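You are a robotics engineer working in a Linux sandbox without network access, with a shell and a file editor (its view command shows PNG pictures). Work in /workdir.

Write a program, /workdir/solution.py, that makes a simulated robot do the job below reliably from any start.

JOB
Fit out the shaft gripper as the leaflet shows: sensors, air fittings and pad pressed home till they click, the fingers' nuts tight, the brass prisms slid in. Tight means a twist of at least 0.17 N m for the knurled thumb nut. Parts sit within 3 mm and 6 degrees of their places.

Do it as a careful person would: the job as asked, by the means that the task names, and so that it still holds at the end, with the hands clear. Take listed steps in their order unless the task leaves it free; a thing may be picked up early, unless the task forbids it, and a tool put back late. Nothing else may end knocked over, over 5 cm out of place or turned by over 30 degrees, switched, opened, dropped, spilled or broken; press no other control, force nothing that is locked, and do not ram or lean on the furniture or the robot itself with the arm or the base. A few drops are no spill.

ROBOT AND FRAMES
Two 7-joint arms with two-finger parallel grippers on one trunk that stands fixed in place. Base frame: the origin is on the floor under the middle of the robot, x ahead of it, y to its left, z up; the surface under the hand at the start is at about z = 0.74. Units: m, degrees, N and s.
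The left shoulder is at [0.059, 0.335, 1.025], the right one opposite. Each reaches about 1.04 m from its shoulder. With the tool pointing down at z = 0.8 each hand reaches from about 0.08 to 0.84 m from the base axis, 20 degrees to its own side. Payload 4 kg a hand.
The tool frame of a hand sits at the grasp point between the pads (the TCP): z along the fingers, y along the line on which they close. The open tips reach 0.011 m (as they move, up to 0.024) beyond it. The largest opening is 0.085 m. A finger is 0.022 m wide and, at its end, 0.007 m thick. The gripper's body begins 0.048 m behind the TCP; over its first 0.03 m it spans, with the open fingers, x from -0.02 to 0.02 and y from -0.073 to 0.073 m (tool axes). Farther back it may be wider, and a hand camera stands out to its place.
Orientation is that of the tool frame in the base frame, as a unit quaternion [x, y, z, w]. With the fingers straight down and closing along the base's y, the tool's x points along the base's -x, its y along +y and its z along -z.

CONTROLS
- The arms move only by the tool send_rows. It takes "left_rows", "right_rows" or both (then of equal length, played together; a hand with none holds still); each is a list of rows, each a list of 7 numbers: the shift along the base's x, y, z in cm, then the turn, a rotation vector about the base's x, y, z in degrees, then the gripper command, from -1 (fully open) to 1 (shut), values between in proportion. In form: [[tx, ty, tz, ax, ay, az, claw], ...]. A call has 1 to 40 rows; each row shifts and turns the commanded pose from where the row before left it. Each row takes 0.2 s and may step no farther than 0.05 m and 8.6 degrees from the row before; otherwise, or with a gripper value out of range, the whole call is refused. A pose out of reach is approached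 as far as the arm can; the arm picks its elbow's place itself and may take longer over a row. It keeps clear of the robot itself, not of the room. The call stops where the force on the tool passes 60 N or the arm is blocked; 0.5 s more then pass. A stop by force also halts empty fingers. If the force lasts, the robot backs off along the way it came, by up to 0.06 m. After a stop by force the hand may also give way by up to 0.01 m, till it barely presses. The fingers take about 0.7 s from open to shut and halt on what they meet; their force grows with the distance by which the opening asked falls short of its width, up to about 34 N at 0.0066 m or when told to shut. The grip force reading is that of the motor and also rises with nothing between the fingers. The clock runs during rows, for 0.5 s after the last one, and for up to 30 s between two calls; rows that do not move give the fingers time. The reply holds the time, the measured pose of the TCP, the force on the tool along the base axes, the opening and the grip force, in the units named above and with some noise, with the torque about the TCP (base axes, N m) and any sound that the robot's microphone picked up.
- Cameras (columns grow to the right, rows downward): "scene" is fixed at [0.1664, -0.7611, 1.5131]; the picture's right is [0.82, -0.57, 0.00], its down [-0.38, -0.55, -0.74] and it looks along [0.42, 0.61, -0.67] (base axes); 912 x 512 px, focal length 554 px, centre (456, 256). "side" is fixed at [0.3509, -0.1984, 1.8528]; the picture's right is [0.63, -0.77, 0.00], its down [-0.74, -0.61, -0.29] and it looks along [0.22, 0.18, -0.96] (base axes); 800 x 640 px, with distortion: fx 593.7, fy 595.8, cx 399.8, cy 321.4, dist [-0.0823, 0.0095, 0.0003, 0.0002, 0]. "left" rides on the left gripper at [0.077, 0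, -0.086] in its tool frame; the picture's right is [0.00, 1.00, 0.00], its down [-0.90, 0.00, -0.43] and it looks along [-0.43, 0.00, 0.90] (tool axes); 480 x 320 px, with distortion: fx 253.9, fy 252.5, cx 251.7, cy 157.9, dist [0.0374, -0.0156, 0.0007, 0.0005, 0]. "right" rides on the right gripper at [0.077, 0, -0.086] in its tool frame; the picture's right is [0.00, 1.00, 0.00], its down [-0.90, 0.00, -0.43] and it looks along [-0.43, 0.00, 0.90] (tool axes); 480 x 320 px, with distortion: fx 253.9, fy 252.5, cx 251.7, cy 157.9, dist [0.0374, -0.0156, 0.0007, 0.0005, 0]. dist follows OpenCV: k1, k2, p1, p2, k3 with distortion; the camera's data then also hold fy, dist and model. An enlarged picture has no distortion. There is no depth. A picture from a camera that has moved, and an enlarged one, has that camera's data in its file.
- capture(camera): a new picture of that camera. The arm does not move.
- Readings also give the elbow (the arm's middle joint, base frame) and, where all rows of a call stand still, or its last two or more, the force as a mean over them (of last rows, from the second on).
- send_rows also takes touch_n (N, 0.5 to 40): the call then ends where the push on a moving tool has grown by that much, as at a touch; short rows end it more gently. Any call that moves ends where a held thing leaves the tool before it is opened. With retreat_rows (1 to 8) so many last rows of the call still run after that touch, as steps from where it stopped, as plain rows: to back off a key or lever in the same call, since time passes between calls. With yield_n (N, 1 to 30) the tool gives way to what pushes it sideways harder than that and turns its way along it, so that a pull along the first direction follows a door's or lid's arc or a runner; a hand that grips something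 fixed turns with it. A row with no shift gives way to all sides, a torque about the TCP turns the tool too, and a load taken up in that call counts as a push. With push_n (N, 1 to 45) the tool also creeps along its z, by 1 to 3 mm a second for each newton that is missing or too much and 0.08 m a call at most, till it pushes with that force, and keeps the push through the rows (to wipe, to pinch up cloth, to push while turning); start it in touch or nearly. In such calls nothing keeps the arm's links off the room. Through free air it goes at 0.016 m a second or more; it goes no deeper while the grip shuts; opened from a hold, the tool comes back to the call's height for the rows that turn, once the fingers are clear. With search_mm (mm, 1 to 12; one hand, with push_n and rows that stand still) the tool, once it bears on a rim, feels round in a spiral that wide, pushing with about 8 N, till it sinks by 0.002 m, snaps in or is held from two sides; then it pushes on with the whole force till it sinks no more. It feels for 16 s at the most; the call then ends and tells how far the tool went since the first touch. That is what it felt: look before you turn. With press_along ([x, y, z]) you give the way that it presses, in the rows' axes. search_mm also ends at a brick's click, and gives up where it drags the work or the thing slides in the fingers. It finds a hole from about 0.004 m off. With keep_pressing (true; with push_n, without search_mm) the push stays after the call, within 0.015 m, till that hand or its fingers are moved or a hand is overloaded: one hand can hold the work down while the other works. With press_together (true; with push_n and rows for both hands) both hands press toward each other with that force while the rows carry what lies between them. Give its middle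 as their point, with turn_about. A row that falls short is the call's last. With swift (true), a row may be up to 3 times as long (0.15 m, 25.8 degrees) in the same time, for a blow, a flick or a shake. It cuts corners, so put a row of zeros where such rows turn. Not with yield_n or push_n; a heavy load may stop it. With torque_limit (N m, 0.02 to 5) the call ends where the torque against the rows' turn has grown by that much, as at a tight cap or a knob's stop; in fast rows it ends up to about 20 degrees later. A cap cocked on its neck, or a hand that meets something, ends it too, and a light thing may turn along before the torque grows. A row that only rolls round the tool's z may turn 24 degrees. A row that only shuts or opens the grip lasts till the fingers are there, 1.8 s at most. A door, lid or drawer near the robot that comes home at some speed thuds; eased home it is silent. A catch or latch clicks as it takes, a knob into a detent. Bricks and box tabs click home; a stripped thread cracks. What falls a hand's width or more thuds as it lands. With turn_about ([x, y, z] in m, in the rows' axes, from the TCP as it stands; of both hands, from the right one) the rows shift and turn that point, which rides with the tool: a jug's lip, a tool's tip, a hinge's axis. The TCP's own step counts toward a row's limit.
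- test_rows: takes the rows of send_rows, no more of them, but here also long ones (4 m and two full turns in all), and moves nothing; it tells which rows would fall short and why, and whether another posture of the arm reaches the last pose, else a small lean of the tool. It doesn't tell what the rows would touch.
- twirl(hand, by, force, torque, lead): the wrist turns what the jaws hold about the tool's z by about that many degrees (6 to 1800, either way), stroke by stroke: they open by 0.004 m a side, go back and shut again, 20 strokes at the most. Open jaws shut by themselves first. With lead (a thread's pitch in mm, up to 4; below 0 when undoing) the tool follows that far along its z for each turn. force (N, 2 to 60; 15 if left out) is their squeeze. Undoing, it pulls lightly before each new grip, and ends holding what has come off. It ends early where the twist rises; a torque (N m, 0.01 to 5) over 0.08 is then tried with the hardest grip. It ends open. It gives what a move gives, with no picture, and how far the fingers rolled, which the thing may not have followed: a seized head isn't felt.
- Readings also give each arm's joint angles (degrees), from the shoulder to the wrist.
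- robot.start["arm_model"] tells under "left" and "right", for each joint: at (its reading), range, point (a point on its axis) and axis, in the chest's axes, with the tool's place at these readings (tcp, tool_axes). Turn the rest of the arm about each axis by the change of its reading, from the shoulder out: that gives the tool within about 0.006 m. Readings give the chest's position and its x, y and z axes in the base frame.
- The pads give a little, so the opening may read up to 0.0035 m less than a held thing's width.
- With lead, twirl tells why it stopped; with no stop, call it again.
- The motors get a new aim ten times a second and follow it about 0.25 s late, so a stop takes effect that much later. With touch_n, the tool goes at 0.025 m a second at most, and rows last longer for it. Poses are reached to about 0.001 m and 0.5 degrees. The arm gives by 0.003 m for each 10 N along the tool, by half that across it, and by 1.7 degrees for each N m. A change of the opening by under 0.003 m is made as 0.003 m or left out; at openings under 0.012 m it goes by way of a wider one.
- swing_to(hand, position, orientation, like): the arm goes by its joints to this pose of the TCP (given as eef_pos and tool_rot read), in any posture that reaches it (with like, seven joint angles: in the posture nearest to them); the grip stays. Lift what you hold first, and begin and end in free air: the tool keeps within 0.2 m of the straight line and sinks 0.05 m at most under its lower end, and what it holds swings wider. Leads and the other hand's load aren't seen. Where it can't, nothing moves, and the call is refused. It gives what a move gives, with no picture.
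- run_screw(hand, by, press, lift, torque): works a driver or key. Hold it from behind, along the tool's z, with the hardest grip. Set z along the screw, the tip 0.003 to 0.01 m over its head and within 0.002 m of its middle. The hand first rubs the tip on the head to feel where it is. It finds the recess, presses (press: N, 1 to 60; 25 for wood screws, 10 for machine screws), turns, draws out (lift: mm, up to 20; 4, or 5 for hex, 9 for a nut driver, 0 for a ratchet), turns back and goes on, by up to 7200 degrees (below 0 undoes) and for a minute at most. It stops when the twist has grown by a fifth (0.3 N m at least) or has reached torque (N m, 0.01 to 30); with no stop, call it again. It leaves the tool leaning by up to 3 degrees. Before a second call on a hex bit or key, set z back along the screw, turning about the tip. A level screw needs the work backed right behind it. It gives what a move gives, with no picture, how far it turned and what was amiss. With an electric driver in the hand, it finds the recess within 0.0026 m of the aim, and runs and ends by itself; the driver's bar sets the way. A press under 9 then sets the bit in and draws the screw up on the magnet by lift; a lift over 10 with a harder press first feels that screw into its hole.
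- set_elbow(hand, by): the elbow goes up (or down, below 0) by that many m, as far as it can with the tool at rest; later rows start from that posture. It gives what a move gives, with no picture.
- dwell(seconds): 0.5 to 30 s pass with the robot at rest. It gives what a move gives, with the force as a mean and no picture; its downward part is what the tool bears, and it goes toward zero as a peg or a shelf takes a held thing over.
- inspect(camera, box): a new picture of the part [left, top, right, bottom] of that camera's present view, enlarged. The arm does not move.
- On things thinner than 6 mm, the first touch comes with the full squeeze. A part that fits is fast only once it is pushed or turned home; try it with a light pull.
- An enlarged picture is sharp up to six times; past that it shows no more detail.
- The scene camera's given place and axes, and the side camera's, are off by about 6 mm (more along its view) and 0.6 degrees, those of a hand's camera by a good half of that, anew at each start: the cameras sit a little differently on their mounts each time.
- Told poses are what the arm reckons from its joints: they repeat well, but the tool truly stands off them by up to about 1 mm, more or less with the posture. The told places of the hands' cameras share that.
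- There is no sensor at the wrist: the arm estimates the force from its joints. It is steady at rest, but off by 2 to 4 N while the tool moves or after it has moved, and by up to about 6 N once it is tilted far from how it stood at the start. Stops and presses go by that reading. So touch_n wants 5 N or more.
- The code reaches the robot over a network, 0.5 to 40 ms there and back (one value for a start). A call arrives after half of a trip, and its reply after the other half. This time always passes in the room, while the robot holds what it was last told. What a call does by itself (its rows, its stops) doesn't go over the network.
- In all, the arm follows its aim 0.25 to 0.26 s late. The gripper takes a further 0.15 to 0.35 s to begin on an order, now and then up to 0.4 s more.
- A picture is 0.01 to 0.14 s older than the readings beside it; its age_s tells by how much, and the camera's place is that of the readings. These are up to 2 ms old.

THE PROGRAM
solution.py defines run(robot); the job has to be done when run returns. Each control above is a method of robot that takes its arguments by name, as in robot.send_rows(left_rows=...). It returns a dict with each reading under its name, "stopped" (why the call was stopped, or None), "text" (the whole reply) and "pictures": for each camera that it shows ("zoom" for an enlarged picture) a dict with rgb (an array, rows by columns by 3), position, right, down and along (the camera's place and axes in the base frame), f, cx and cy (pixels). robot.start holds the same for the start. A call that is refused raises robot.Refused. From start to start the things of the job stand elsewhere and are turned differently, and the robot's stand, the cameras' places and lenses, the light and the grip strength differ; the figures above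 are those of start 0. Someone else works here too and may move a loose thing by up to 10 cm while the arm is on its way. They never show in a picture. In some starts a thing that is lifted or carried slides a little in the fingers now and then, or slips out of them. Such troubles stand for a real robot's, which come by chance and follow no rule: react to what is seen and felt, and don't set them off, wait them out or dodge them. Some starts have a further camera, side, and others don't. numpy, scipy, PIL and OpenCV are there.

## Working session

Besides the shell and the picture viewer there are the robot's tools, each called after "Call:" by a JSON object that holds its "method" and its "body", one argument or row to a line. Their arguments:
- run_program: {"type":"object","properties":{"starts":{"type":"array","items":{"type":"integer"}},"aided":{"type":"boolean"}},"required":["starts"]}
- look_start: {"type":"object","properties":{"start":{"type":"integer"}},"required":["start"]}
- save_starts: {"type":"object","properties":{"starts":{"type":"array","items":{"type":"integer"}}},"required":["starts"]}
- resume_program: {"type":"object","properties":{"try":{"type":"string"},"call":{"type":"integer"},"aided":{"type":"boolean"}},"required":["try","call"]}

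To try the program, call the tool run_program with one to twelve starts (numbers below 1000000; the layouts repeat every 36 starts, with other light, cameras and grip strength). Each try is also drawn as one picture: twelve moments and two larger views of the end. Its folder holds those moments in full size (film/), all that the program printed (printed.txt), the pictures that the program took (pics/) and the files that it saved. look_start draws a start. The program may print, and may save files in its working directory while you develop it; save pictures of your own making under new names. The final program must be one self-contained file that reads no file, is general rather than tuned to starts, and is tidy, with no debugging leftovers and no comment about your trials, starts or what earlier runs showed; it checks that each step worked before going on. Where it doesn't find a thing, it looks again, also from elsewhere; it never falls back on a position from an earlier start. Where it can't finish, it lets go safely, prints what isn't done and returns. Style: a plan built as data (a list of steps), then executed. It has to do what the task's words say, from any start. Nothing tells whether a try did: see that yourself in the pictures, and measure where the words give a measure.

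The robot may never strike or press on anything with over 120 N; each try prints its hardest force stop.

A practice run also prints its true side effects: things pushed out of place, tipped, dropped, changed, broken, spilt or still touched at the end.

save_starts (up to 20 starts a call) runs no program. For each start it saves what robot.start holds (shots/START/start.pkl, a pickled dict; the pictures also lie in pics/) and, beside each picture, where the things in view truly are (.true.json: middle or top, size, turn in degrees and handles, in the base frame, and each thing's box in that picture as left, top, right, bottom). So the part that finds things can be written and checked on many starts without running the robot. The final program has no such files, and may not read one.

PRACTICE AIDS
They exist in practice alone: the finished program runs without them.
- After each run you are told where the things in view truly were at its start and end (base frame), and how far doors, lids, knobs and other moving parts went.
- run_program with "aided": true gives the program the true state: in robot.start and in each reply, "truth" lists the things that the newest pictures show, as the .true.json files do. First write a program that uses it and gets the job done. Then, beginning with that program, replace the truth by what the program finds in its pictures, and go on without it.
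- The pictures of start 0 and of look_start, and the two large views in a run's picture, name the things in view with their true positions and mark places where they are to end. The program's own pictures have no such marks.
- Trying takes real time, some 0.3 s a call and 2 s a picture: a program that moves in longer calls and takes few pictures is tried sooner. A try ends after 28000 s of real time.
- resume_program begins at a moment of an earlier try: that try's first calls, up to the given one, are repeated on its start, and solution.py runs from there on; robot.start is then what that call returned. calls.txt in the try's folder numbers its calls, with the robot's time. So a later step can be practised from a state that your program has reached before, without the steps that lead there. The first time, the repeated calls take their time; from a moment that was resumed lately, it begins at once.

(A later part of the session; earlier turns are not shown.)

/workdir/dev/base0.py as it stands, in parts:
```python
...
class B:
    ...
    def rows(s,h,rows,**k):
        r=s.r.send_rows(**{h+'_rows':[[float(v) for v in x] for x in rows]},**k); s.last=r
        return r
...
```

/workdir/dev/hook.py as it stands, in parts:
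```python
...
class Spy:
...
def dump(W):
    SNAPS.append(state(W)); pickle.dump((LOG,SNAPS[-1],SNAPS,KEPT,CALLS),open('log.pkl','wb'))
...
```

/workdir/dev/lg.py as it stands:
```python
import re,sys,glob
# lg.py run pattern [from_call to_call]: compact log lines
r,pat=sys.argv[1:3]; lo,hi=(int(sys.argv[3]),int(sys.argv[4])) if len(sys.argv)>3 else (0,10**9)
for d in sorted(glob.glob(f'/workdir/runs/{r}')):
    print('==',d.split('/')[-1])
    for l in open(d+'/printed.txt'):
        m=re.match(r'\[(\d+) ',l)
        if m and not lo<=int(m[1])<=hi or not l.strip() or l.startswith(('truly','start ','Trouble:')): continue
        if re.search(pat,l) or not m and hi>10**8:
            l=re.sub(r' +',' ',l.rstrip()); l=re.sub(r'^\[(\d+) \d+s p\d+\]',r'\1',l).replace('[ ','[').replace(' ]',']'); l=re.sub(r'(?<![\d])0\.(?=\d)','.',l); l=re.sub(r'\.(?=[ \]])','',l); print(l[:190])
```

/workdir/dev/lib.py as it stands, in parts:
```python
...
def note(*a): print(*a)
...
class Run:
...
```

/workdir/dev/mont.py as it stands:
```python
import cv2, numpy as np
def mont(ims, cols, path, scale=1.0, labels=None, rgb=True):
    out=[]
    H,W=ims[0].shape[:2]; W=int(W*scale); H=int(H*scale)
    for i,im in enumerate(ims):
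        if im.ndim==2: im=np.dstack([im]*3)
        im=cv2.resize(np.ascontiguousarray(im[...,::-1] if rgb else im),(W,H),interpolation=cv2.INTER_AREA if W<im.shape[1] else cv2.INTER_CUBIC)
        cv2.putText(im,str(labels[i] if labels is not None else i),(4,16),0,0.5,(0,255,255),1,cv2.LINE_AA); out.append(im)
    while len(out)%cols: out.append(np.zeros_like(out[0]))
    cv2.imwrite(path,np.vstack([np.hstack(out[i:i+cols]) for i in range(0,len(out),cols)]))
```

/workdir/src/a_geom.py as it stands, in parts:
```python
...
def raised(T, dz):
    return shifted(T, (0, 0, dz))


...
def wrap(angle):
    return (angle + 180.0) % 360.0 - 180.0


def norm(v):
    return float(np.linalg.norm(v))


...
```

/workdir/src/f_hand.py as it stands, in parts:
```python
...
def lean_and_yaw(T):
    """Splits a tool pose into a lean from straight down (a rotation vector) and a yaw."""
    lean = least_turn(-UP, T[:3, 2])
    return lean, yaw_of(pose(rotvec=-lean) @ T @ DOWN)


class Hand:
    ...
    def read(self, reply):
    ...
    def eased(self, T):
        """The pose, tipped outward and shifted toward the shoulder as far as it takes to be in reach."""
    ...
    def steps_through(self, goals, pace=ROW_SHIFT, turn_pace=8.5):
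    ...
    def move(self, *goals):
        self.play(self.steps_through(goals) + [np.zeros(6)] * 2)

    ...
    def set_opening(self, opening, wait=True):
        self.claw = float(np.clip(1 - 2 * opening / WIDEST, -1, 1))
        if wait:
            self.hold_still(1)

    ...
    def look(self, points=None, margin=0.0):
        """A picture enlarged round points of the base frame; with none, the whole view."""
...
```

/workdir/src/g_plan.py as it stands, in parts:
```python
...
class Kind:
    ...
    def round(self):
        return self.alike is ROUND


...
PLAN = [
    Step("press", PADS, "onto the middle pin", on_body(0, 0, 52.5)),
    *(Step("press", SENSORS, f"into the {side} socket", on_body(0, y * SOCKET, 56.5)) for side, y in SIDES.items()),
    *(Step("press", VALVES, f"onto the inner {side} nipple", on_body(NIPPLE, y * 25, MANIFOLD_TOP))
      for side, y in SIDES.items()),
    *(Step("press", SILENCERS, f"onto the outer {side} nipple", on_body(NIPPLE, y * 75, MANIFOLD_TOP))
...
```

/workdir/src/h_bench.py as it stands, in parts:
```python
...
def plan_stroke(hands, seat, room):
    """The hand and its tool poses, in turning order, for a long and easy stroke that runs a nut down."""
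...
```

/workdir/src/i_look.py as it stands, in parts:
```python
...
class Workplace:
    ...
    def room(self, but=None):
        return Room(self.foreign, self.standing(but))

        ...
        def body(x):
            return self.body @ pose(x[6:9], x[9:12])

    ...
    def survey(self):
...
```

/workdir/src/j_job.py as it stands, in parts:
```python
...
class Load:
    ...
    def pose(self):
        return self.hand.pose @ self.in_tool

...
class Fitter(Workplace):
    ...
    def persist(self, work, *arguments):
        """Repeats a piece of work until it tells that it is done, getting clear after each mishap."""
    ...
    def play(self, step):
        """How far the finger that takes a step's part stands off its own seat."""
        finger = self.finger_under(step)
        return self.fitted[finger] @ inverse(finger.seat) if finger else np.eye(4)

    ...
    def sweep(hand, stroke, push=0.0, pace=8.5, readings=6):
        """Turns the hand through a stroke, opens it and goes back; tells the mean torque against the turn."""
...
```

```bash
cd /workdir && cat > dev/t9.py <<'EOF'
def experiment(self,step):
    hand, stroke = plan_stroke(self.hands, self.body @ step.seat, self.room(but=step)); middle=len(stroke)//2
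    c=(self.body@step.seat)[:3,3]
    hand.move(hand.eased(raised(stroke[middle], 0.012)), *stroke[middle::-1])
    def yaw():
        hand.look(c,.05); return min([x for x in CALLS[-1][2]['truth'] if 'nut' in x['name']],key=lambda x:norm(x['centre']-c))['yaw']
    y0=yaw()
    def rep(*a): note('EXP',*a,'adv',round(wrap(y0-yaw()),1))
    def go(name,st,pace=1.3):
        hand.move(st[0]); hand.set_opening(0); g=CALLS[-1][2][hand.name+'_gripper_force']; t=self.sweep(hand,st,pace=pace); rep(name,g,round(t-base,2))
    base=np.mean([self.sweep(hand,stroke) for _ in range(3)])
    for _ in range(2): go('slow',stroke)
    go('fast',stroke,8.5)
    for tq in (.25,.6):
        hand.move(stroke[middle])
        r=hand.read(hand.robot.twirl(hand=hand.name,by=120,force=40,torque=tq,lead=1)); note('EXP',r['text'][:260].replace('\n',' | ')); hand.set_opening(.031); hand.move(stroke[middle],stroke[0]); rep('twirl',tq)
    for dz in (.004,-.004,-.008): go(f'dz{dz}',[raised(T,dz) for T in stroke])
    hand.move(stroke[0])
    for off in ((0,.0015,0),(0,-.0015,0)):
        hand.set_opening(0); st=[stroke[0]]+[T@pose(off) for T in stroke]; t=self.sweep(hand,st,pace=1.3); rep('side',off,round(t-base,2))
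    hand.move(*stroke); hand.set_opening(0); hand.move(*stroke[::-1]); rep('back')
    out=[]
    for k in range(2):
        for leg in np.array_split(hand.steps_through(stroke[1:],turn_pace=1),14):
            t=[]
            for part in np.array_split(leg,3): hand.play(part); t.append(hand.torque[2]-base)
            out.append(f'{wrap(y0-yaw()):.0f}:{np.mean(t):.2f}')
        hand.set_opening(.031); hand.move(*stroke[::-1]); hand.set_opening(0)
    note('EXP',*out[:14]); note('EXP',*out[14:])
    hand.set_opening(.031); hand.move(raised(hand.pose,.04))
def run(robot):
    W=Fitter(Spy(robot))
    try:
        W.survey(); dump(W)
        for i in (9,13):
            ok=W.persist(W.advance,PLAN[i]); dump(W)
        experiment(W,PLAN[13])
    except Exception: traceback.print_exc(file=sys.stdout)
    dump(W); print(' '*3000)
ATTEMPTS=2
EOF
python build.py t9
```

```text
2098 lines
```

Call:
{"method": "run_program", "body": {
  "starts": [53,59,55],
  "aided": true
}}

```text
start 53: the program ran to its end; ended at 828 s after 504 calls; force stops 0; side effects: none; picture: runs/023_start53/film.png
truly, at the start (base frame, m): gripper finger middle [0.672, 0.329, 0.776], turned -56.0 degrees; prism insert middle [0.854, -0.372, 0.758], turned -157.0 degrees; gripper finger middle [0.395, 0.33, 0.776], turned 98.0 degrees; prism insert middle [0.316, -0.159, 0.758], turned 128.0 degrees; gripper finger middle [0.657, 0.207, 0.776], turned 81.0 degrees; prism insert middle [0.602, -0.171, 0.758], turned 72.0 degrees; gripper finger middle [0.808, 0.297, 0.776], turned -156.0 degrees; prism insert middle [0.497, -0.157, 0.758], turned 172.0 degrees; knurled thumb nut middle [0.5, 0.246, 0.752], turned 34.0 degrees; knurled thumb nut middle [0.751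, 0.174, 0.752], turned -7.0 degrees; knurled thumb nut middle [0.534, 0.369, 0.752], turned 150.0 degrees; knurled thumb nut middle [0.583, 0.312, 0.752], turned -122.0 degrees; proximity sensor middle [0.674, -0.203, 0.775], turned -56.0 degrees; throttle valve middle [0.475, 0.005, 0.758], turned -32.0 degrees; air silencer middle [0.462, -0.051, 0.76], turned 57.0 degrees; proximity sensor middle [0.705, -0.25, 0.775], turned -56.0 degrees
truly, at the end (base frame, m): gripper finger middle [0.595, 0.091, 0.836], turned -90.0 degrees; prism insert middle [0.854, -0.372, 0.758], turned -157.0 degrees; gripper finger middle [0.395, 0.33, 0.776], turned 98.0 degrees; prism insert middle [0.316, -0.159, 0.758], turned 128.0 degrees; gripper finger middle [0.657, 0.207, 0.776], turned 81.0 degrees; prism insert middle [0.602, -0.171, 0.758], turned 72.0 degrees; gripper finger middle [0.808, 0.297, 0.776], turned -156.0 degrees; prism insert middle [0.497, -0.157, 0.758], turned 172.0 degrees; knurled thumb nut middle [0.5, 0.246, 0.752], turned 34.0 degrees; knurled thumb nut middle [0.751, 0.174, 0.752], turned -7.0 degrees; knurled thumb nut middle [0.534, 0.369, 0.752], turned 150.0 degrees; knurled thumb nut middle [0.595, 0.113, 0.824], turned 133.0 degrees; proximity sensor middle [0.674, -0.203, 0.775], turned -56.0 degrees; throttle valve middle [0.475, 0.005, 0.758], turned -32.0 degrees; air silencer middle [0.462, -0.051, 0.76], turned 57.0 degrees; proximity sensor middle [0.705, -0.25, 0.775], turned -56.0 degrees

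start 59: the program ran to its end; ended at 808 s after 513 calls; force stops 0; side effects: none; picture: runs/023_start59/film.png
truly, at the start (base frame, m): gripper finger middle [0.615, 0.249, 0.776], turned 148.0 degrees; prism insert middle [0.314, -0.072, 0.758], turned -178.0 degrees; gripper finger middle [0.402, 0.385, 0.776], turned -155.0 degrees; prism insert middle [0.542, -0.169, 0.758], turned -43.0 degrees; gripper finger middle [0.462, 0.085, 0.776], turned 164.0 degrees; prism insert middle [0.719, -0.273, 0.758], turned -150.0 degrees; gripper finger middle [0.569, 0.352, 0.776], turned -133.0 degrees; prism insert middle [0.616, -0.22, 0.758], turned -92.0 degrees; knurled thumb nut middle [0.669, 0.329, 0.752], turned -78.0 degrees; knurled thumb nut middle [0.486, 0.434, 0.752], turned 19.0 degrees; knurled thumb nut middle [0.776, 0.179, 0.752], turned -55.0 degrees; knurled thumb nut middle [0.7, 0.428, 0.752], turned 75.0 degrees; proximity sensor middle [0.754, -0.13, 0.775], turned -91.0 degrees; throttle valve middle [0.627, -0.35, 0.758], turned -94.0 degrees; air silencer middle [0.446, -0.116, 0.76], turned -179.0 degrees; proximity sensor middle [0.752, -0.186, 0.775], turned -91.0 degrees
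truly, at the end (base frame, m): gripper finger middle [0.615, 0.249, 0.776], turned 148.0 degrees; prism insert middle [0.314, -0.072, 0.758], turned -178.0 degrees; gripper finger middle [0.402, 0.385, 0.776], turned -155.0 degrees; prism insert middle [0.542, -0.169, 0.758], turned -43.0 degrees; gripper finger middle [0.462, 0.085, 0.776], turned 164.0 degrees; prism insert middle [0.719, -0.273, 0.758], turned -150.0 degrees; gripper finger middle [0.595, 0.141, 0.836], turned -90.0 degrees; prism insert middle [0.616, -0.22, 0.758], turned -92.0 degrees; knurled thumb nut middle [0.595, 0.163, 0.824], turned 176.0 degrees; knurled thumb nut middle [0.486, 0.434, 0.752], turned 19.0 degrees; knurled thumb nut middle [0.776, 0.179, 0.752], turned -55.0 degrees; knurled thumb nut middle [0.7, 0.428, 0.752], turned 75.0 degrees; proximity sensor middle [0.754, -0.13, 0.775], turned -91.0 degrees; throttle valve middle [0.627, -0.35, 0.758], turned -94.0 degrees; air silencer middle [0.446, -0.116, 0.76], turned -179.0 degrees; proximity sensor middle [0.752, -0.186, 0.775], turned -91.0 degrees

start 55: the program ran to its end; ended at 812 s after 498 calls; force stops 0; side effects: none; picture: runs/023_start55/film.png
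truly, at the start (base frame, m): gripper finger middle [0.863, 0.258, 0.776], turned 35.0 degrees; prism insert middle [0.574, -0.226, 0.758], turned 95.0 degrees; gripper finger middle [0.402, 0.394, 0.776], turned 155.0 degrees; prism insert middle [0.75, -0.176, 0.758], turned -28.0 degrees; gripper finger middle [0.604, 0.199, 0.776], turned 42.0 degrees; prism insert middle [0.863, -0.331, 0.758], turned 161.0 degrees; gripper finger middle [0.629, 0.419, 0.776], turned -57.0 degrees; prism insert middle [0.49, -0.414, 0.758], turned 14.0 degrees; knurled thumb nut middle [0.731, -0.031, 0.752], turned -174.0 degrees; knurled thumb nut middle [0.442, 0.111, 0.752], turned 100.0 degrees; knurled thumb nut middle [0.358, 0.136, 0.752], turned -108.0 degrees; knurled thumb nut middle [0.389, 0.213, 0.752], turned 82.0 degrees; proximity sensor middle [0.73, -0.281, 0.775], turned -95.0 degrees; throttle valve middle [0.755, -0.078, 0.758], turned 169.0 degrees; air silencer middle [0.385, -0.181, 0.76], turned 175.0 degrees; proximity sensor middle [0.725, -0.337, 0.775], turned -95.0 degrees
truly, at the end (base frame, m): gripper finger middle [0.863, 0.258, 0.776], turned 35.0 degrees; prism insert middle [0.574, -0.226, 0.758], turned 95.0 degrees; gripper finger middle [0.402, 0.394, 0.776], turned 155.0 degrees; prism insert middle [0.75, -0.176, 0.758], turned -28.0 degrees; gripper finger middle [0.604, 0.199, 0.776], turned 42.0 degrees; prism insert middle [0.863, -0.331, 0.758], turned 161.0 degrees; gripper finger middle [0.595, 0.041, 0.836], turned -90.0 degrees; prism insert middle [0.49, -0.414, 0.758], turned 14.0 degrees; knurled thumb nut middle [0.731, -0.031, 0.752], turned -174.0 degrees; knurled thumb nut middle [0.442, 0.111, 0.752], turned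 100.0 degrees; knurled thumb nut middle [0.358, 0.136, 0.752], turned -108.0 degrees; knurled thumb nut middle [0.595, 0.063, 0.824], turned 54.0 degrees; proximity sensor middle [0.73, -0.281, 0.775], turned -95.0 degrees; throttle valve middle [0.755, -0.078, 0.758], turned 169.0 degrees; air silencer middle [0.385, -0.181, 0.76], turned 175.0 degrees; proximity sensor middle [0.725, -0.337, 0.775], turned -95.0 degrees
```

```bash
cd /workdir && for d in runs/023*; do echo == $d; grep -E "EXP|twists|TROUBLE|Error|HEARD" $d/printed.txt | sed 's/^\[[^]]*\] //' | cut -c1-230; done
```

```text
== runs/023_start53
twists [0.225 0.155]
EXP slow 28.0 0.14 adv 2.0
EXP slow 27.9 0.17 adv 4.0
EXP fast 28.0 0.16 adv 5.0
EXP time_s: 574.2 | left_eef_pos: [0.4395, 0.5195, 1.0701] | left_tool_rot: [0.866, -0.5, -0.001, -0.003] | left_wrist_force: [-1.0, -0.8, 1.5] | left_mean force: [-0.98, -0.74, 1.52] | left_ft_torque: [0.02, -0.27, -0.04] | left_
EXP twirl 0.25 adv 5.0
EXP time_s: 589.1 | left_eef_pos: [0.4395, 0.5195, 1.0701] | left_tool_rot: [0.866, -0.5, -0.001, -0.003] | left_wrist_force: [-0.5, -0.8, 1.2] | left_mean force: [-0.54, -0.82, 1.13] | left_ft_torque: [0.07, -0.21, -0.01] | left_
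EXP twirl 0.6 adv 5.0
EXP dz0.004 27.9 0.11 adv 7.0
EXP dz-0.004 27.5 0.18 adv 8.0
EXP dz-0.008 27.7 0.12 adv 10.0
EXP side (0, 0.0015, 0) 0.16 adv 11.0
EXP side (0, -0.0015, 0) 0.14 adv 12.0
EXP back adv 11.0
EXP 11:0.10 11:0.13 11:0.27 11:0.13 11:0.10 12:0.12 12:0.11 12:0.04 12:0.15 12:0.20 12:0.10 12:0.07 12:0.02 13:0.13
EXP 13:0.16 13:0.17 13:0.24 13:0.14 13:0.12 13:0.23 13:0.22 13:0.04 14:0.16 14:0.17 14:0.10 14:0.01 14:0.07 14:0.19
== runs/023_start55
twists [0.298 0.337]
EXP slow 40.5 0.32 adv 3.0
EXP slow 40.6 0.3 adv 6.0
EXP fast 40.7 0.26 adv 6.0
EXP time_s: 555.2 | left_eef_pos: [0.4395, 0.5196, 1.0698] | left_tool_rot: [0.867, -0.498, -0.001, -0.003] | left_wrist_force: [1.2, -1.2, 0.9] | left_mean force: [1.1, -1.22, 0.85] | left_ft_torque: [0.13, 0.13, 0.1] | left_open
EXP twirl 0.25 adv 6.0
EXP time_s: 570.7 | left_eef_pos: [0.4395, 0.5197, 1.0698] | left_tool_rot: [0.867, -0.498, -0.001, -0.003] | left_wrist_force: [1.2, -0.9, 0.9] | left_mean force: [1.16, -0.87, 0.9] | left_ft_torque: [0.1, 0.15, 0.14] | left_open
EXP twirl 0.6 adv 7.0
EXP dz0.004 40.9 0.31 adv 9.0
EXP dz-0.004 40.9 0.37 adv 11.0
EXP dz-0.008 41.0 0.29 adv 12.0
EXP side (0, 0.0015, 0) 0.34 adv 14.0
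EXP side (0, -0.0015, 0) 0.34 adv 15.0
EXP back adv 15.0
EXP 15:0.36 15:0.28 15:0.08 15:0.22 16:0.34 16:0.22 16:0.29 16:0.45 16:0.25 16:0.12 16:0.14 17:0.09 17:0.13 17:0.20
EXP 17:0.43 17:0.26 17:0.19 18:0.39 18:0.25 18:0.24 18:0.26 18:0.53 19:0.47 19:0.35 19:0.37 19:0.28 19:0.29 19:0.19
== runs/023_start59
twists [0.357 0.135]
EXP slow 37.0 0.22 adv 2.0
EXP slow 37.1 0.18 adv 4.0
EXP fast 36.8 0.17 adv 5.0
EXP time_s: 551.9 | left_eef_pos: [0.5944, 0.1624, 0.8465] | left_tool_rot: [-0.663, 0.749, 0.001, 0.0] | left_wrist_force: [1.7, 1.0, -0.1] | left_mean force: [1.73, 0.97, -0.16] | left_ft_torque: [-0.15, 0.18, -0.04] | left_open
EXP twirl 0.25 adv 5.0
EXP time_s: 566.6 | left_eef_pos: [0.5947, 0.1634, 0.8482] | left_tool_rot: [0.257, 0.966, -0.002, 0.001] | left_wrist_force: [1.7, 4.2, 1.6] | left_mean force: [1.68, 3.87, 1.54] | left_ft_torque: [-0.12, 0.04, -0.03] | left_open
EXP twirl 0.6 adv 5.0
EXP dz0.004 37.1 0.15 adv 7.0
EXP dz-0.004 36.4 0.15 adv 8.0
EXP dz-0.008 36.5 0.27 adv 9.0
EXP side (0, 0.0015, 0) 0.2 adv 11.0
EXP side (0, -0.0015, 0) 0.14 adv 12.0
EXP back adv 11.0
EXP 11:0.18 11:0.28 12:0.34 12:0.30 12:0.23 12:0.29 12:0.32 12:0.22 12:0.20 12:0.25 13:0.25 13:0.16 13:0.19 13:0.27
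EXP 13:0.19 13:0.21 13:0.29 13:0.30 13:0.14 13:0.16 14:0.30 14:0.23 14:0.24 14:0.39 14:0.22 14:0.23 14:0.15 14:0.19
```

```bash
cd /workdir/dev && cat > t_x.py <<'EOF'
from lib import *
im=np.full((900,1200,3),255,np.uint8)
for row,s in enumerate((53,55,59)):
    C=Run(f'023_start{s}').CALLS; out=[]; op=[]
    for n,k,r in C:
        if n!='send_rows': continue
        h='left' if 'left_rows' in k else 'right'; rows=np.array(k[h+'_rows'])
        T=pose(r[h+'_eef_pos']); T[:3,:3]=Rotation.from_quat(r[h+'_tool_rot']).as_matrix()
        if rows[0,6]>.99 and len(rows)<4 and -1.1<rows[0,5]<-.5: out.append((lean_and_yaw(T)[1],r[h+'_ft_torque'][2],r[h+'_opening']))
        if rows[0,6]<.9 and len(rows)<4 and rows[0,5]<-5: op.append(r[h+'_ft_torque'][2])
    out=np.array(out); a=-np.degrees(np.unwrap(np.radians(out[:,0]-out[0,0])))
    print(s,len(out),'shut %.3f %.3f'%(out[:,1].mean(),out[:,1].std()),'open',len(op),'%.3f %.3f'%(np.mean(op),np.std(op)),'diff sd %.3f'%(np.diff(out[:,1]).std()/1.414))
    y=lambda t:int(row*300+240-400*(t-np.mean(op)))
    for t in (0,.17): cv2.line(im,(0,y(t)),(1200,y(t)),(0,0,0))
    for i in range(len(a)-1):
        if i!=41: cv2.line(im,(int(20+11*a[i]),y(out[i,1])),(int(20+11*a[i+1]),y(out[i+1,1])),(0,0,255) if i<42 else (255,0,0),2)
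cv2.imwrite('../v/a.png',im)
C=Run('023_start59').CALLS
for n,k,r in C:
    if n=='twirl': print({a:b for a,b in r.items() if not a.startswith(('left','right','chest','truth'))})
EOF
rm -f ../v/a.png; python t_x.py
```

```text
53 84 shut 0.092 0.075 open 30 -0.035 0.067 diff sd 0.043
55 84 shut 0.170 0.133 open 30 -0.109 0.082 diff sd 0.080
59 84 shut 0.240 0.069 open 30 -0.001 0.059 diff sd 0.035
{'stopped': 'the twist at the wrist rose to the torque asked for', 'time_s': 551.9, 'fingers rolled': 2.0, 'strokes': 2}
{'stopped': None, 'time_s': 566.6, 'fingers rolled': 120.0, 'strokes': 2}
```

View /workdir/v/a.png

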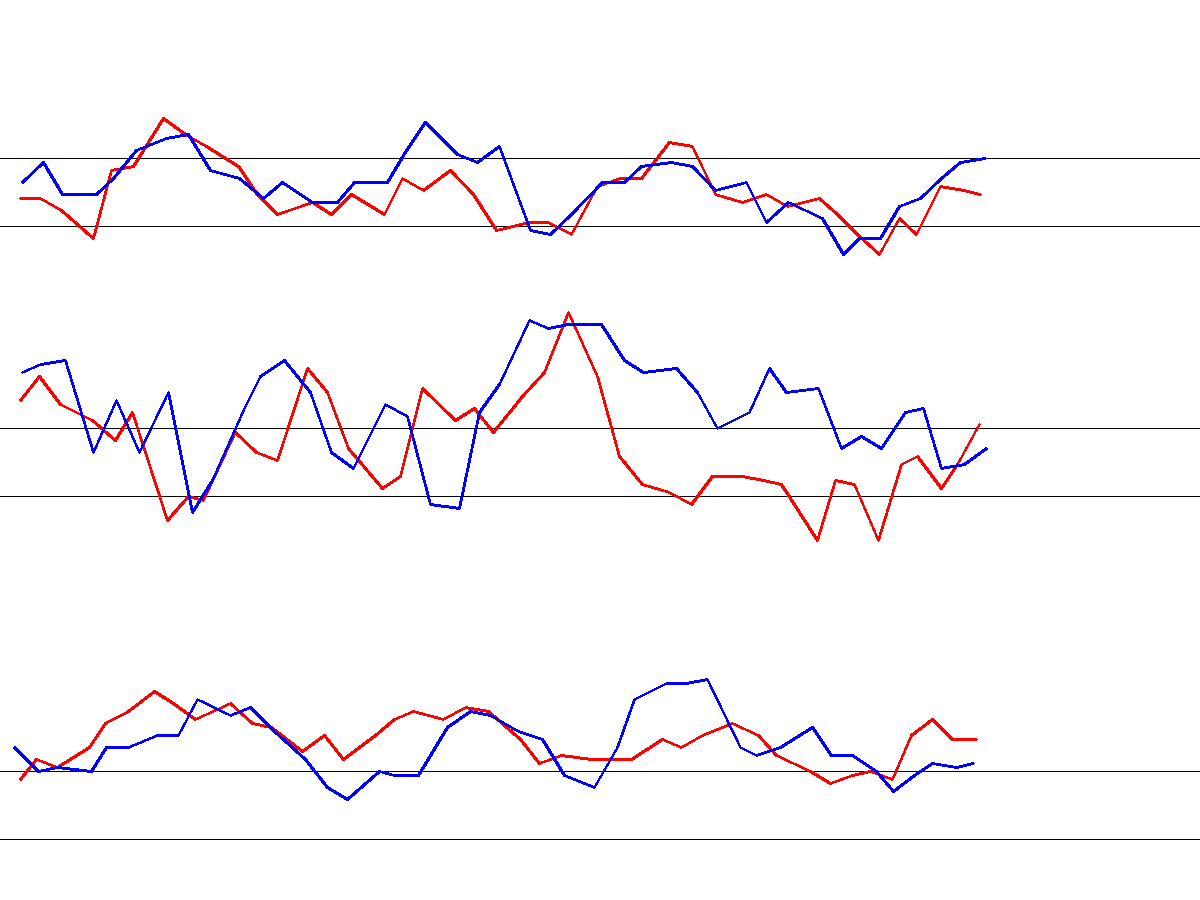

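```bash
cd /workdir/dev && cat > t_give.py <<'EOF'
import pickle,glob,re,sys,numpy as np
from scipy.spatial.transform import Rotation as Ro
np.set_printoptions(suppress=True,precision=2,linewidth=200)
for d in sorted(glob.glob('/workdir/runs/'+sys.argv[1]+'*')):
    C=pickle.load(open(d+'/log.pkl','rb'))[4]; L=open(d+'/printed.txt').read()
    st=re.findall(r'\[(\d+) .*stroke (\w+) (\d+) (\d+)',L); tw=re.findall(r'\[(\d+) .*twists \[(.*?)\]',L); line=[]
    for (a,h,n,lean),(b,t) in zip(st,tw):
        t=np.array(t.split(),float); cs=C[int(a):int(b)]
        cmd=Ro.from_quat(cs[0][2][h+'_tool_rot']); G={'slow':[],'open':[],'free':[]}
        for n_,k,r in cs[1:]:
            rows=np.array(k[h+'_rows'])
            for w in rows: cmd=Ro.from_rotvec(w[3:6],degrees=True)*cmd
            e=(Ro.from_quat(r[h+'_tool_rot'])*cmd.inv()).as_rotvec(degrees=True)[2]
            if rows[-1,5]<-.3: G['open' if rows[0,6]<.9 else 'slow' if rows[-1,5]>-2 else 'free'].append(e)
            if rows[0,6]>.9: g=r[h+'_gripper_force']
        line.append('%s tq %.2f give %.2f (free %.2f, sd %.2f)'%(h[0],t.mean(),(np.mean(G['slow'])-np.mean(G['open']))/1.7,(np.mean(G['free'][:60])-np.mean(G['open']))/1.7,np.std(G['slow'])/1.7))
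    print(d[-2:],'%.0f'%g,' | '.join(line))
EOF
python t_give.py 022
```

```text
52 40 l tq 0.21 give 0.29 (free 0.02, sd 0.09) | r tq 0.18 give 0.28 (free 0.01, sd 0.10) | l tq 0.22 give 0.29 (free -0.01, sd 0.08) | r tq 0.19 give 0.29 (free 0.02, sd 0.09)
53 28 l tq 0.18 give 0.28 (free 0.00, sd 0.09) | r tq 0.24 give 0.31 (free 0.03, sd 0.07) | r tq 0.24 give 0.22 (free 0.05, sd 0.10) | l tq 0.01 give 0.07 (free 0.40, sd 0.08) | l tq 0.10 give 0.15 (free -0.01, sd 0.14) | l tq 0.17 give 0.25 (free -0.02, sd 0.09)
54 38 l tq 0.17 give 0.22 (free 0.06, sd 0.09) | r tq 0.17 give 0.24 (free -0.00, sd 0.09) | l tq 0.22 give 0.22 (free 0.05, sd 0.08) | l tq 0.19 give 0.22 (free -0.03, sd 0.10)
55 41 l tq 0.32 give 0.36 (free 0.04, sd 0.11) | r tq 0.31 give 0.33 (free 0.00, sd 0.08) | r tq 0.25 give 0.40 (free -0.06, sd 0.10) | r tq 0.37 give 0.33 (free 0.10, sd 0.09)
56 41 l tq 0.27 give 0.27 (free -0.03, sd 0.10) | r tq 0.21 give 0.28 (free -0.02, sd 0.08) | l tq 0.21 give 0.27 (free -0.03, sd 0.09) | l tq 0.25 give 0.30 (free 0.01, sd 0.09)
57 35 l tq 0.20 give 0.32 (free -0.01, sd 0.09) | r tq 0.20 give 0.27 (free -0.01, sd 0.07) | l tq 0.29 give 0.29 (free 0.05, sd 0.09) | l tq 0.22 give 0.27 (free -0.03, sd 0.09)
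58 31 r tq 0.24 give 0.27 (free -0.04, sd 0.09) | r tq 0.22 give 0.27 (free 0.06, sd 0.08) | l tq 0.22 give 0.25 (free 0.06, sd 0.09) | r tq 0.19 give 0.25 (free 0.14, sd 0.10)
59 37 l tq 0.20 give 0.31 (free -0.04, sd 0.09) | r tq 0.22 give 0.23 (free -0.07, sd 0.06) | l tq 0.00 give 0.08 (free 0.31, sd 0.07) | l tq 0.17 give 0.23 (free 0.09, sd 0.12) | l tq 0.17 give 0.25 (free 0.08, sd 0.13) | l tq 0.14 give 0.26 (free 0.27, sd 0.12) | l tq 0.17 give 0.28 (free 0.33, sd 0.09) | l tq 0.20 give 0.29 (free 0.06, sd 0.08)
60 40 l tq 0.23 give 0.20 (free -0.02, sd 0.12) | r tq 0.18 give 0.22 (free -0.01, sd 0.11) | r tq 0.18 give 0.25 (free 0.00, sd 0.10) | r tq 0.19 give 0.22 (free 0.03, sd 0.08)
61 30 l tq 0.23 give 0.33 (free -0.02, sd 0.05) | r tq 0.21 give 0.24 (free -0.03, sd 0.09) | l tq 0.20 give 0.29 (free 0.01, sd 0.09) | r tq 0.21 give 0.22 (free 0.03, sd 0.10)
```

```bash
cd /workdir/dev && cat > t_x.py <<'EOF'
from lib import *
for s,a,b in ((53,1048,1140),(59,689,780),(59,1315,1400)):
    C=Run(f'022_start{s}').CALLS; out=[]
    for n,k,r in C[a:b]:
        if n!='send_rows' or 'left_rows' not in k: continue
        rows=np.array(k['left_rows'])
        if rows[0,6]>.99 and rows[-1,5]<-5: out.append('%.1f/%.0f/%.2f/%.0f'%(r['left_eef_pos'][2]*1000-840,r['left_wrist_force'][2],r['left_ft_torque'][2],norm(r['left_wrist_force'][:2])))
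    print(s,' '.join(out))
EOF
python t_x.py; python lg.py 022_start53 'check|at |miss|stroke|twists' 1010 1450 | cut -c1-120; python lg.py 022_start59 'check|at |miss|stroke|twists' 660 1010| cut -c1-120
```

```text
53 12.2/5/-0.03/1 12.1/5/-0.05/2 12.6/5/-0.12/1 7.9/-0/-0.01/4 13.8/7/-0.01/4 7.4/1/-0.01/7 13.0/8/-0.05/5 6.9/-3/-0.04/8 12.4/5/0.04/6 6.5/2/-0.02/8 11.7/5/-0.08/7 5.7/-1/0.03/9 12.0/6/-0.10/5 5.0/-1/-0.04/8 11.7/10/-0.01/8 4.1/-2/-0.01/10 11.1/6/0.01/7 3.7/-4/-0.10/7 10.5/6/0.05/4 3.3/2/-0.12/8 10.1/7/0.02/5 2.4/-3/-0.07/7 10.1/8/-0.05/4
59 13.6/4/0.00/3 13.1/2/0.02/4 13.6/6/-0.02/3 10.6/1/-0.03/6 13.5/3/-0.01/5 9.9/-0/-0.08/7 13.0/4/-0.05/6 9.1/-0/0.10/10 12.8/5/0.09/9 8.4/-1/0.09/11 12.3/6/0.06/8 7.8/-0/-0.05/13 11.6/4/0.04/10 7.9/2/0.04/11 10.1/3/0.11/8 8.3/0/0.09/8 8.4/1/0.09/8 8.6/0/0.15/8 8.8/2/0.00/7 7.0/1/0.00/8 9.0/5/0.01/6 5.8/0/-0.09/8 9.2/6/0.06/4
59 13.2/3/-0.08/1 14.2/3/0.00/1 13.0/3/0.05/3 12.6/3/0.02/4 11.8/0/0.04/4 11.4/2/-0.10/4 12.5/3/-0.05/1 11.8/4/-0.02/2 11.9/3/0.01/1 11.7/3/-0.10/2 11.1/3/-0.04/2 11.9/4/-0.04/3 7.2/-3/-0.06/5 12.0/4/0.05/3 6.4/-1/0.01/5 12.1/5/0.01/4 5.3/-5/-0.01/5 12.0/6/-0.06/5 5.0/-3/0.04/6 11.0/5/-0.02/5 5.1/-2/0.00/5
== 022_start53
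1042 miss [.2 .1 11.5 .2 -.3 -.3] [.7 -.1 -.9]
1043 at [.3 .4 5.5 .4 .2 -.1] [.4 1.3 3.2]
1046 check 228 .58 [.6 0 4 -.8 .7 0]
1048 stroke left 7 0
1251 twists [.037 -.052 -.007 .043 .015 .008]
1254 check 230 .67 [-.5 0 .2 -.1 .9 0]
1257 stroke left 7 0
1368 twists [.017 .065 .033 .177 .108 .222]
1371 check 232 .68 [-.4 -.3 -.2 -.1 .6 0]
1374 stroke left 7 0
1447 twists [.162 .165 .143 .215]
1450 check 234 .68 [-.1 -.4 -.1 -.1 .6 0]
== 022_start59
666 twists [.215 .23]
669 check 156 .72 [.2 -.2 0 0 -.4 0]
683 miss [-.1 -.4 12.3 -.1 -.1 -.1] [1.7 .2 -.3]
684 at [.5 .5 5 -.1 -.1 -.1] [1.5 .1 1.7]
687 check 163 .76 [-.2 .2 5.6 -.2 -.1 0]
689 stroke left 7 0
892 twists [-.068 -.04 .01 .152 -.058 .018]
895 check 165 .73 [.3 -.1 -.4 0 -.3 0]
898 stroke left 7 0
1005 twists [.037 .177 .137 .185 .25 .207]
1008 check 167 .72 [0 .2 -.5 -.1 -.1 0]
```

```bash
cd /workdir; ls; wc -l src/*; cat build.py
```

```text
build.py
dev
pics
runs
shots
solution.py
src
src_013
start0
v
   97 src/a_geom.py
  156 src/b_shape.py
  106 src/c_kit.py
  140 src/d_fit.py
  268 src/e_find.py
  225 src/f_hand.py
  106 src/g_plan.py
  228 src/h_bench.py
  303 src/i_look.py
  390 src/j_job.py
 2019 total
import sys,glob,re
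src=''.join(open(f).read() for f in sorted(glob.glob('/workdir/src/[a-y]_*.py')))
if len(sys.argv)>1:
    out=src+open('/workdir/dev/hook.py').read()+''.join(open(f'/workdir/dev/{a}.py').read() for a in sys.argv[1:])
else:
    out=''.join(l for l in src.splitlines(True) if not re.match(r'\s*(note|keep)\(',l))
    assert not re.search(r'\b(note|keep|wdelta|delta)\(|\.n\b',out), re.findall(r'.*(?:\b(?:note|keep|wdelta|delta)\(|\.n\b).*',out)
open('/workdir/solution.py','w').write(out)
import builtins,dis
g={}; code=compile(out,'solution.py','exec'); import types; m=types.ModuleType('solution'); sys.modules['solution']=m; exec(code,m.__dict__)
def walk(c):
    for i in dis.get_instructions(c):
        if i.opname=='LOAD_GLOBAL' and i.argval not in m.__dict__ and not hasattr(builtins,i.argval): print('UNDEFINED',i.argval,c.co_name)
    for k in c.co_consts:
        if hasattr(k,'co_code'): walk(k)
walk(code)
for a in sorted(set(re.findall(r'(?:self|hand|load|fitter|room|view|grasp|thing|kind|move|step|found)\.(\w+)',out))):
    if not re.search(r'def %s\b|self\.%s\b[^=\n]*= |^    %s: '%(a,a,a),out,re.M) and a not in('n','mean','min','max','sum'): print('attr?',a)
print(len(out.splitlines()),'lines')
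```

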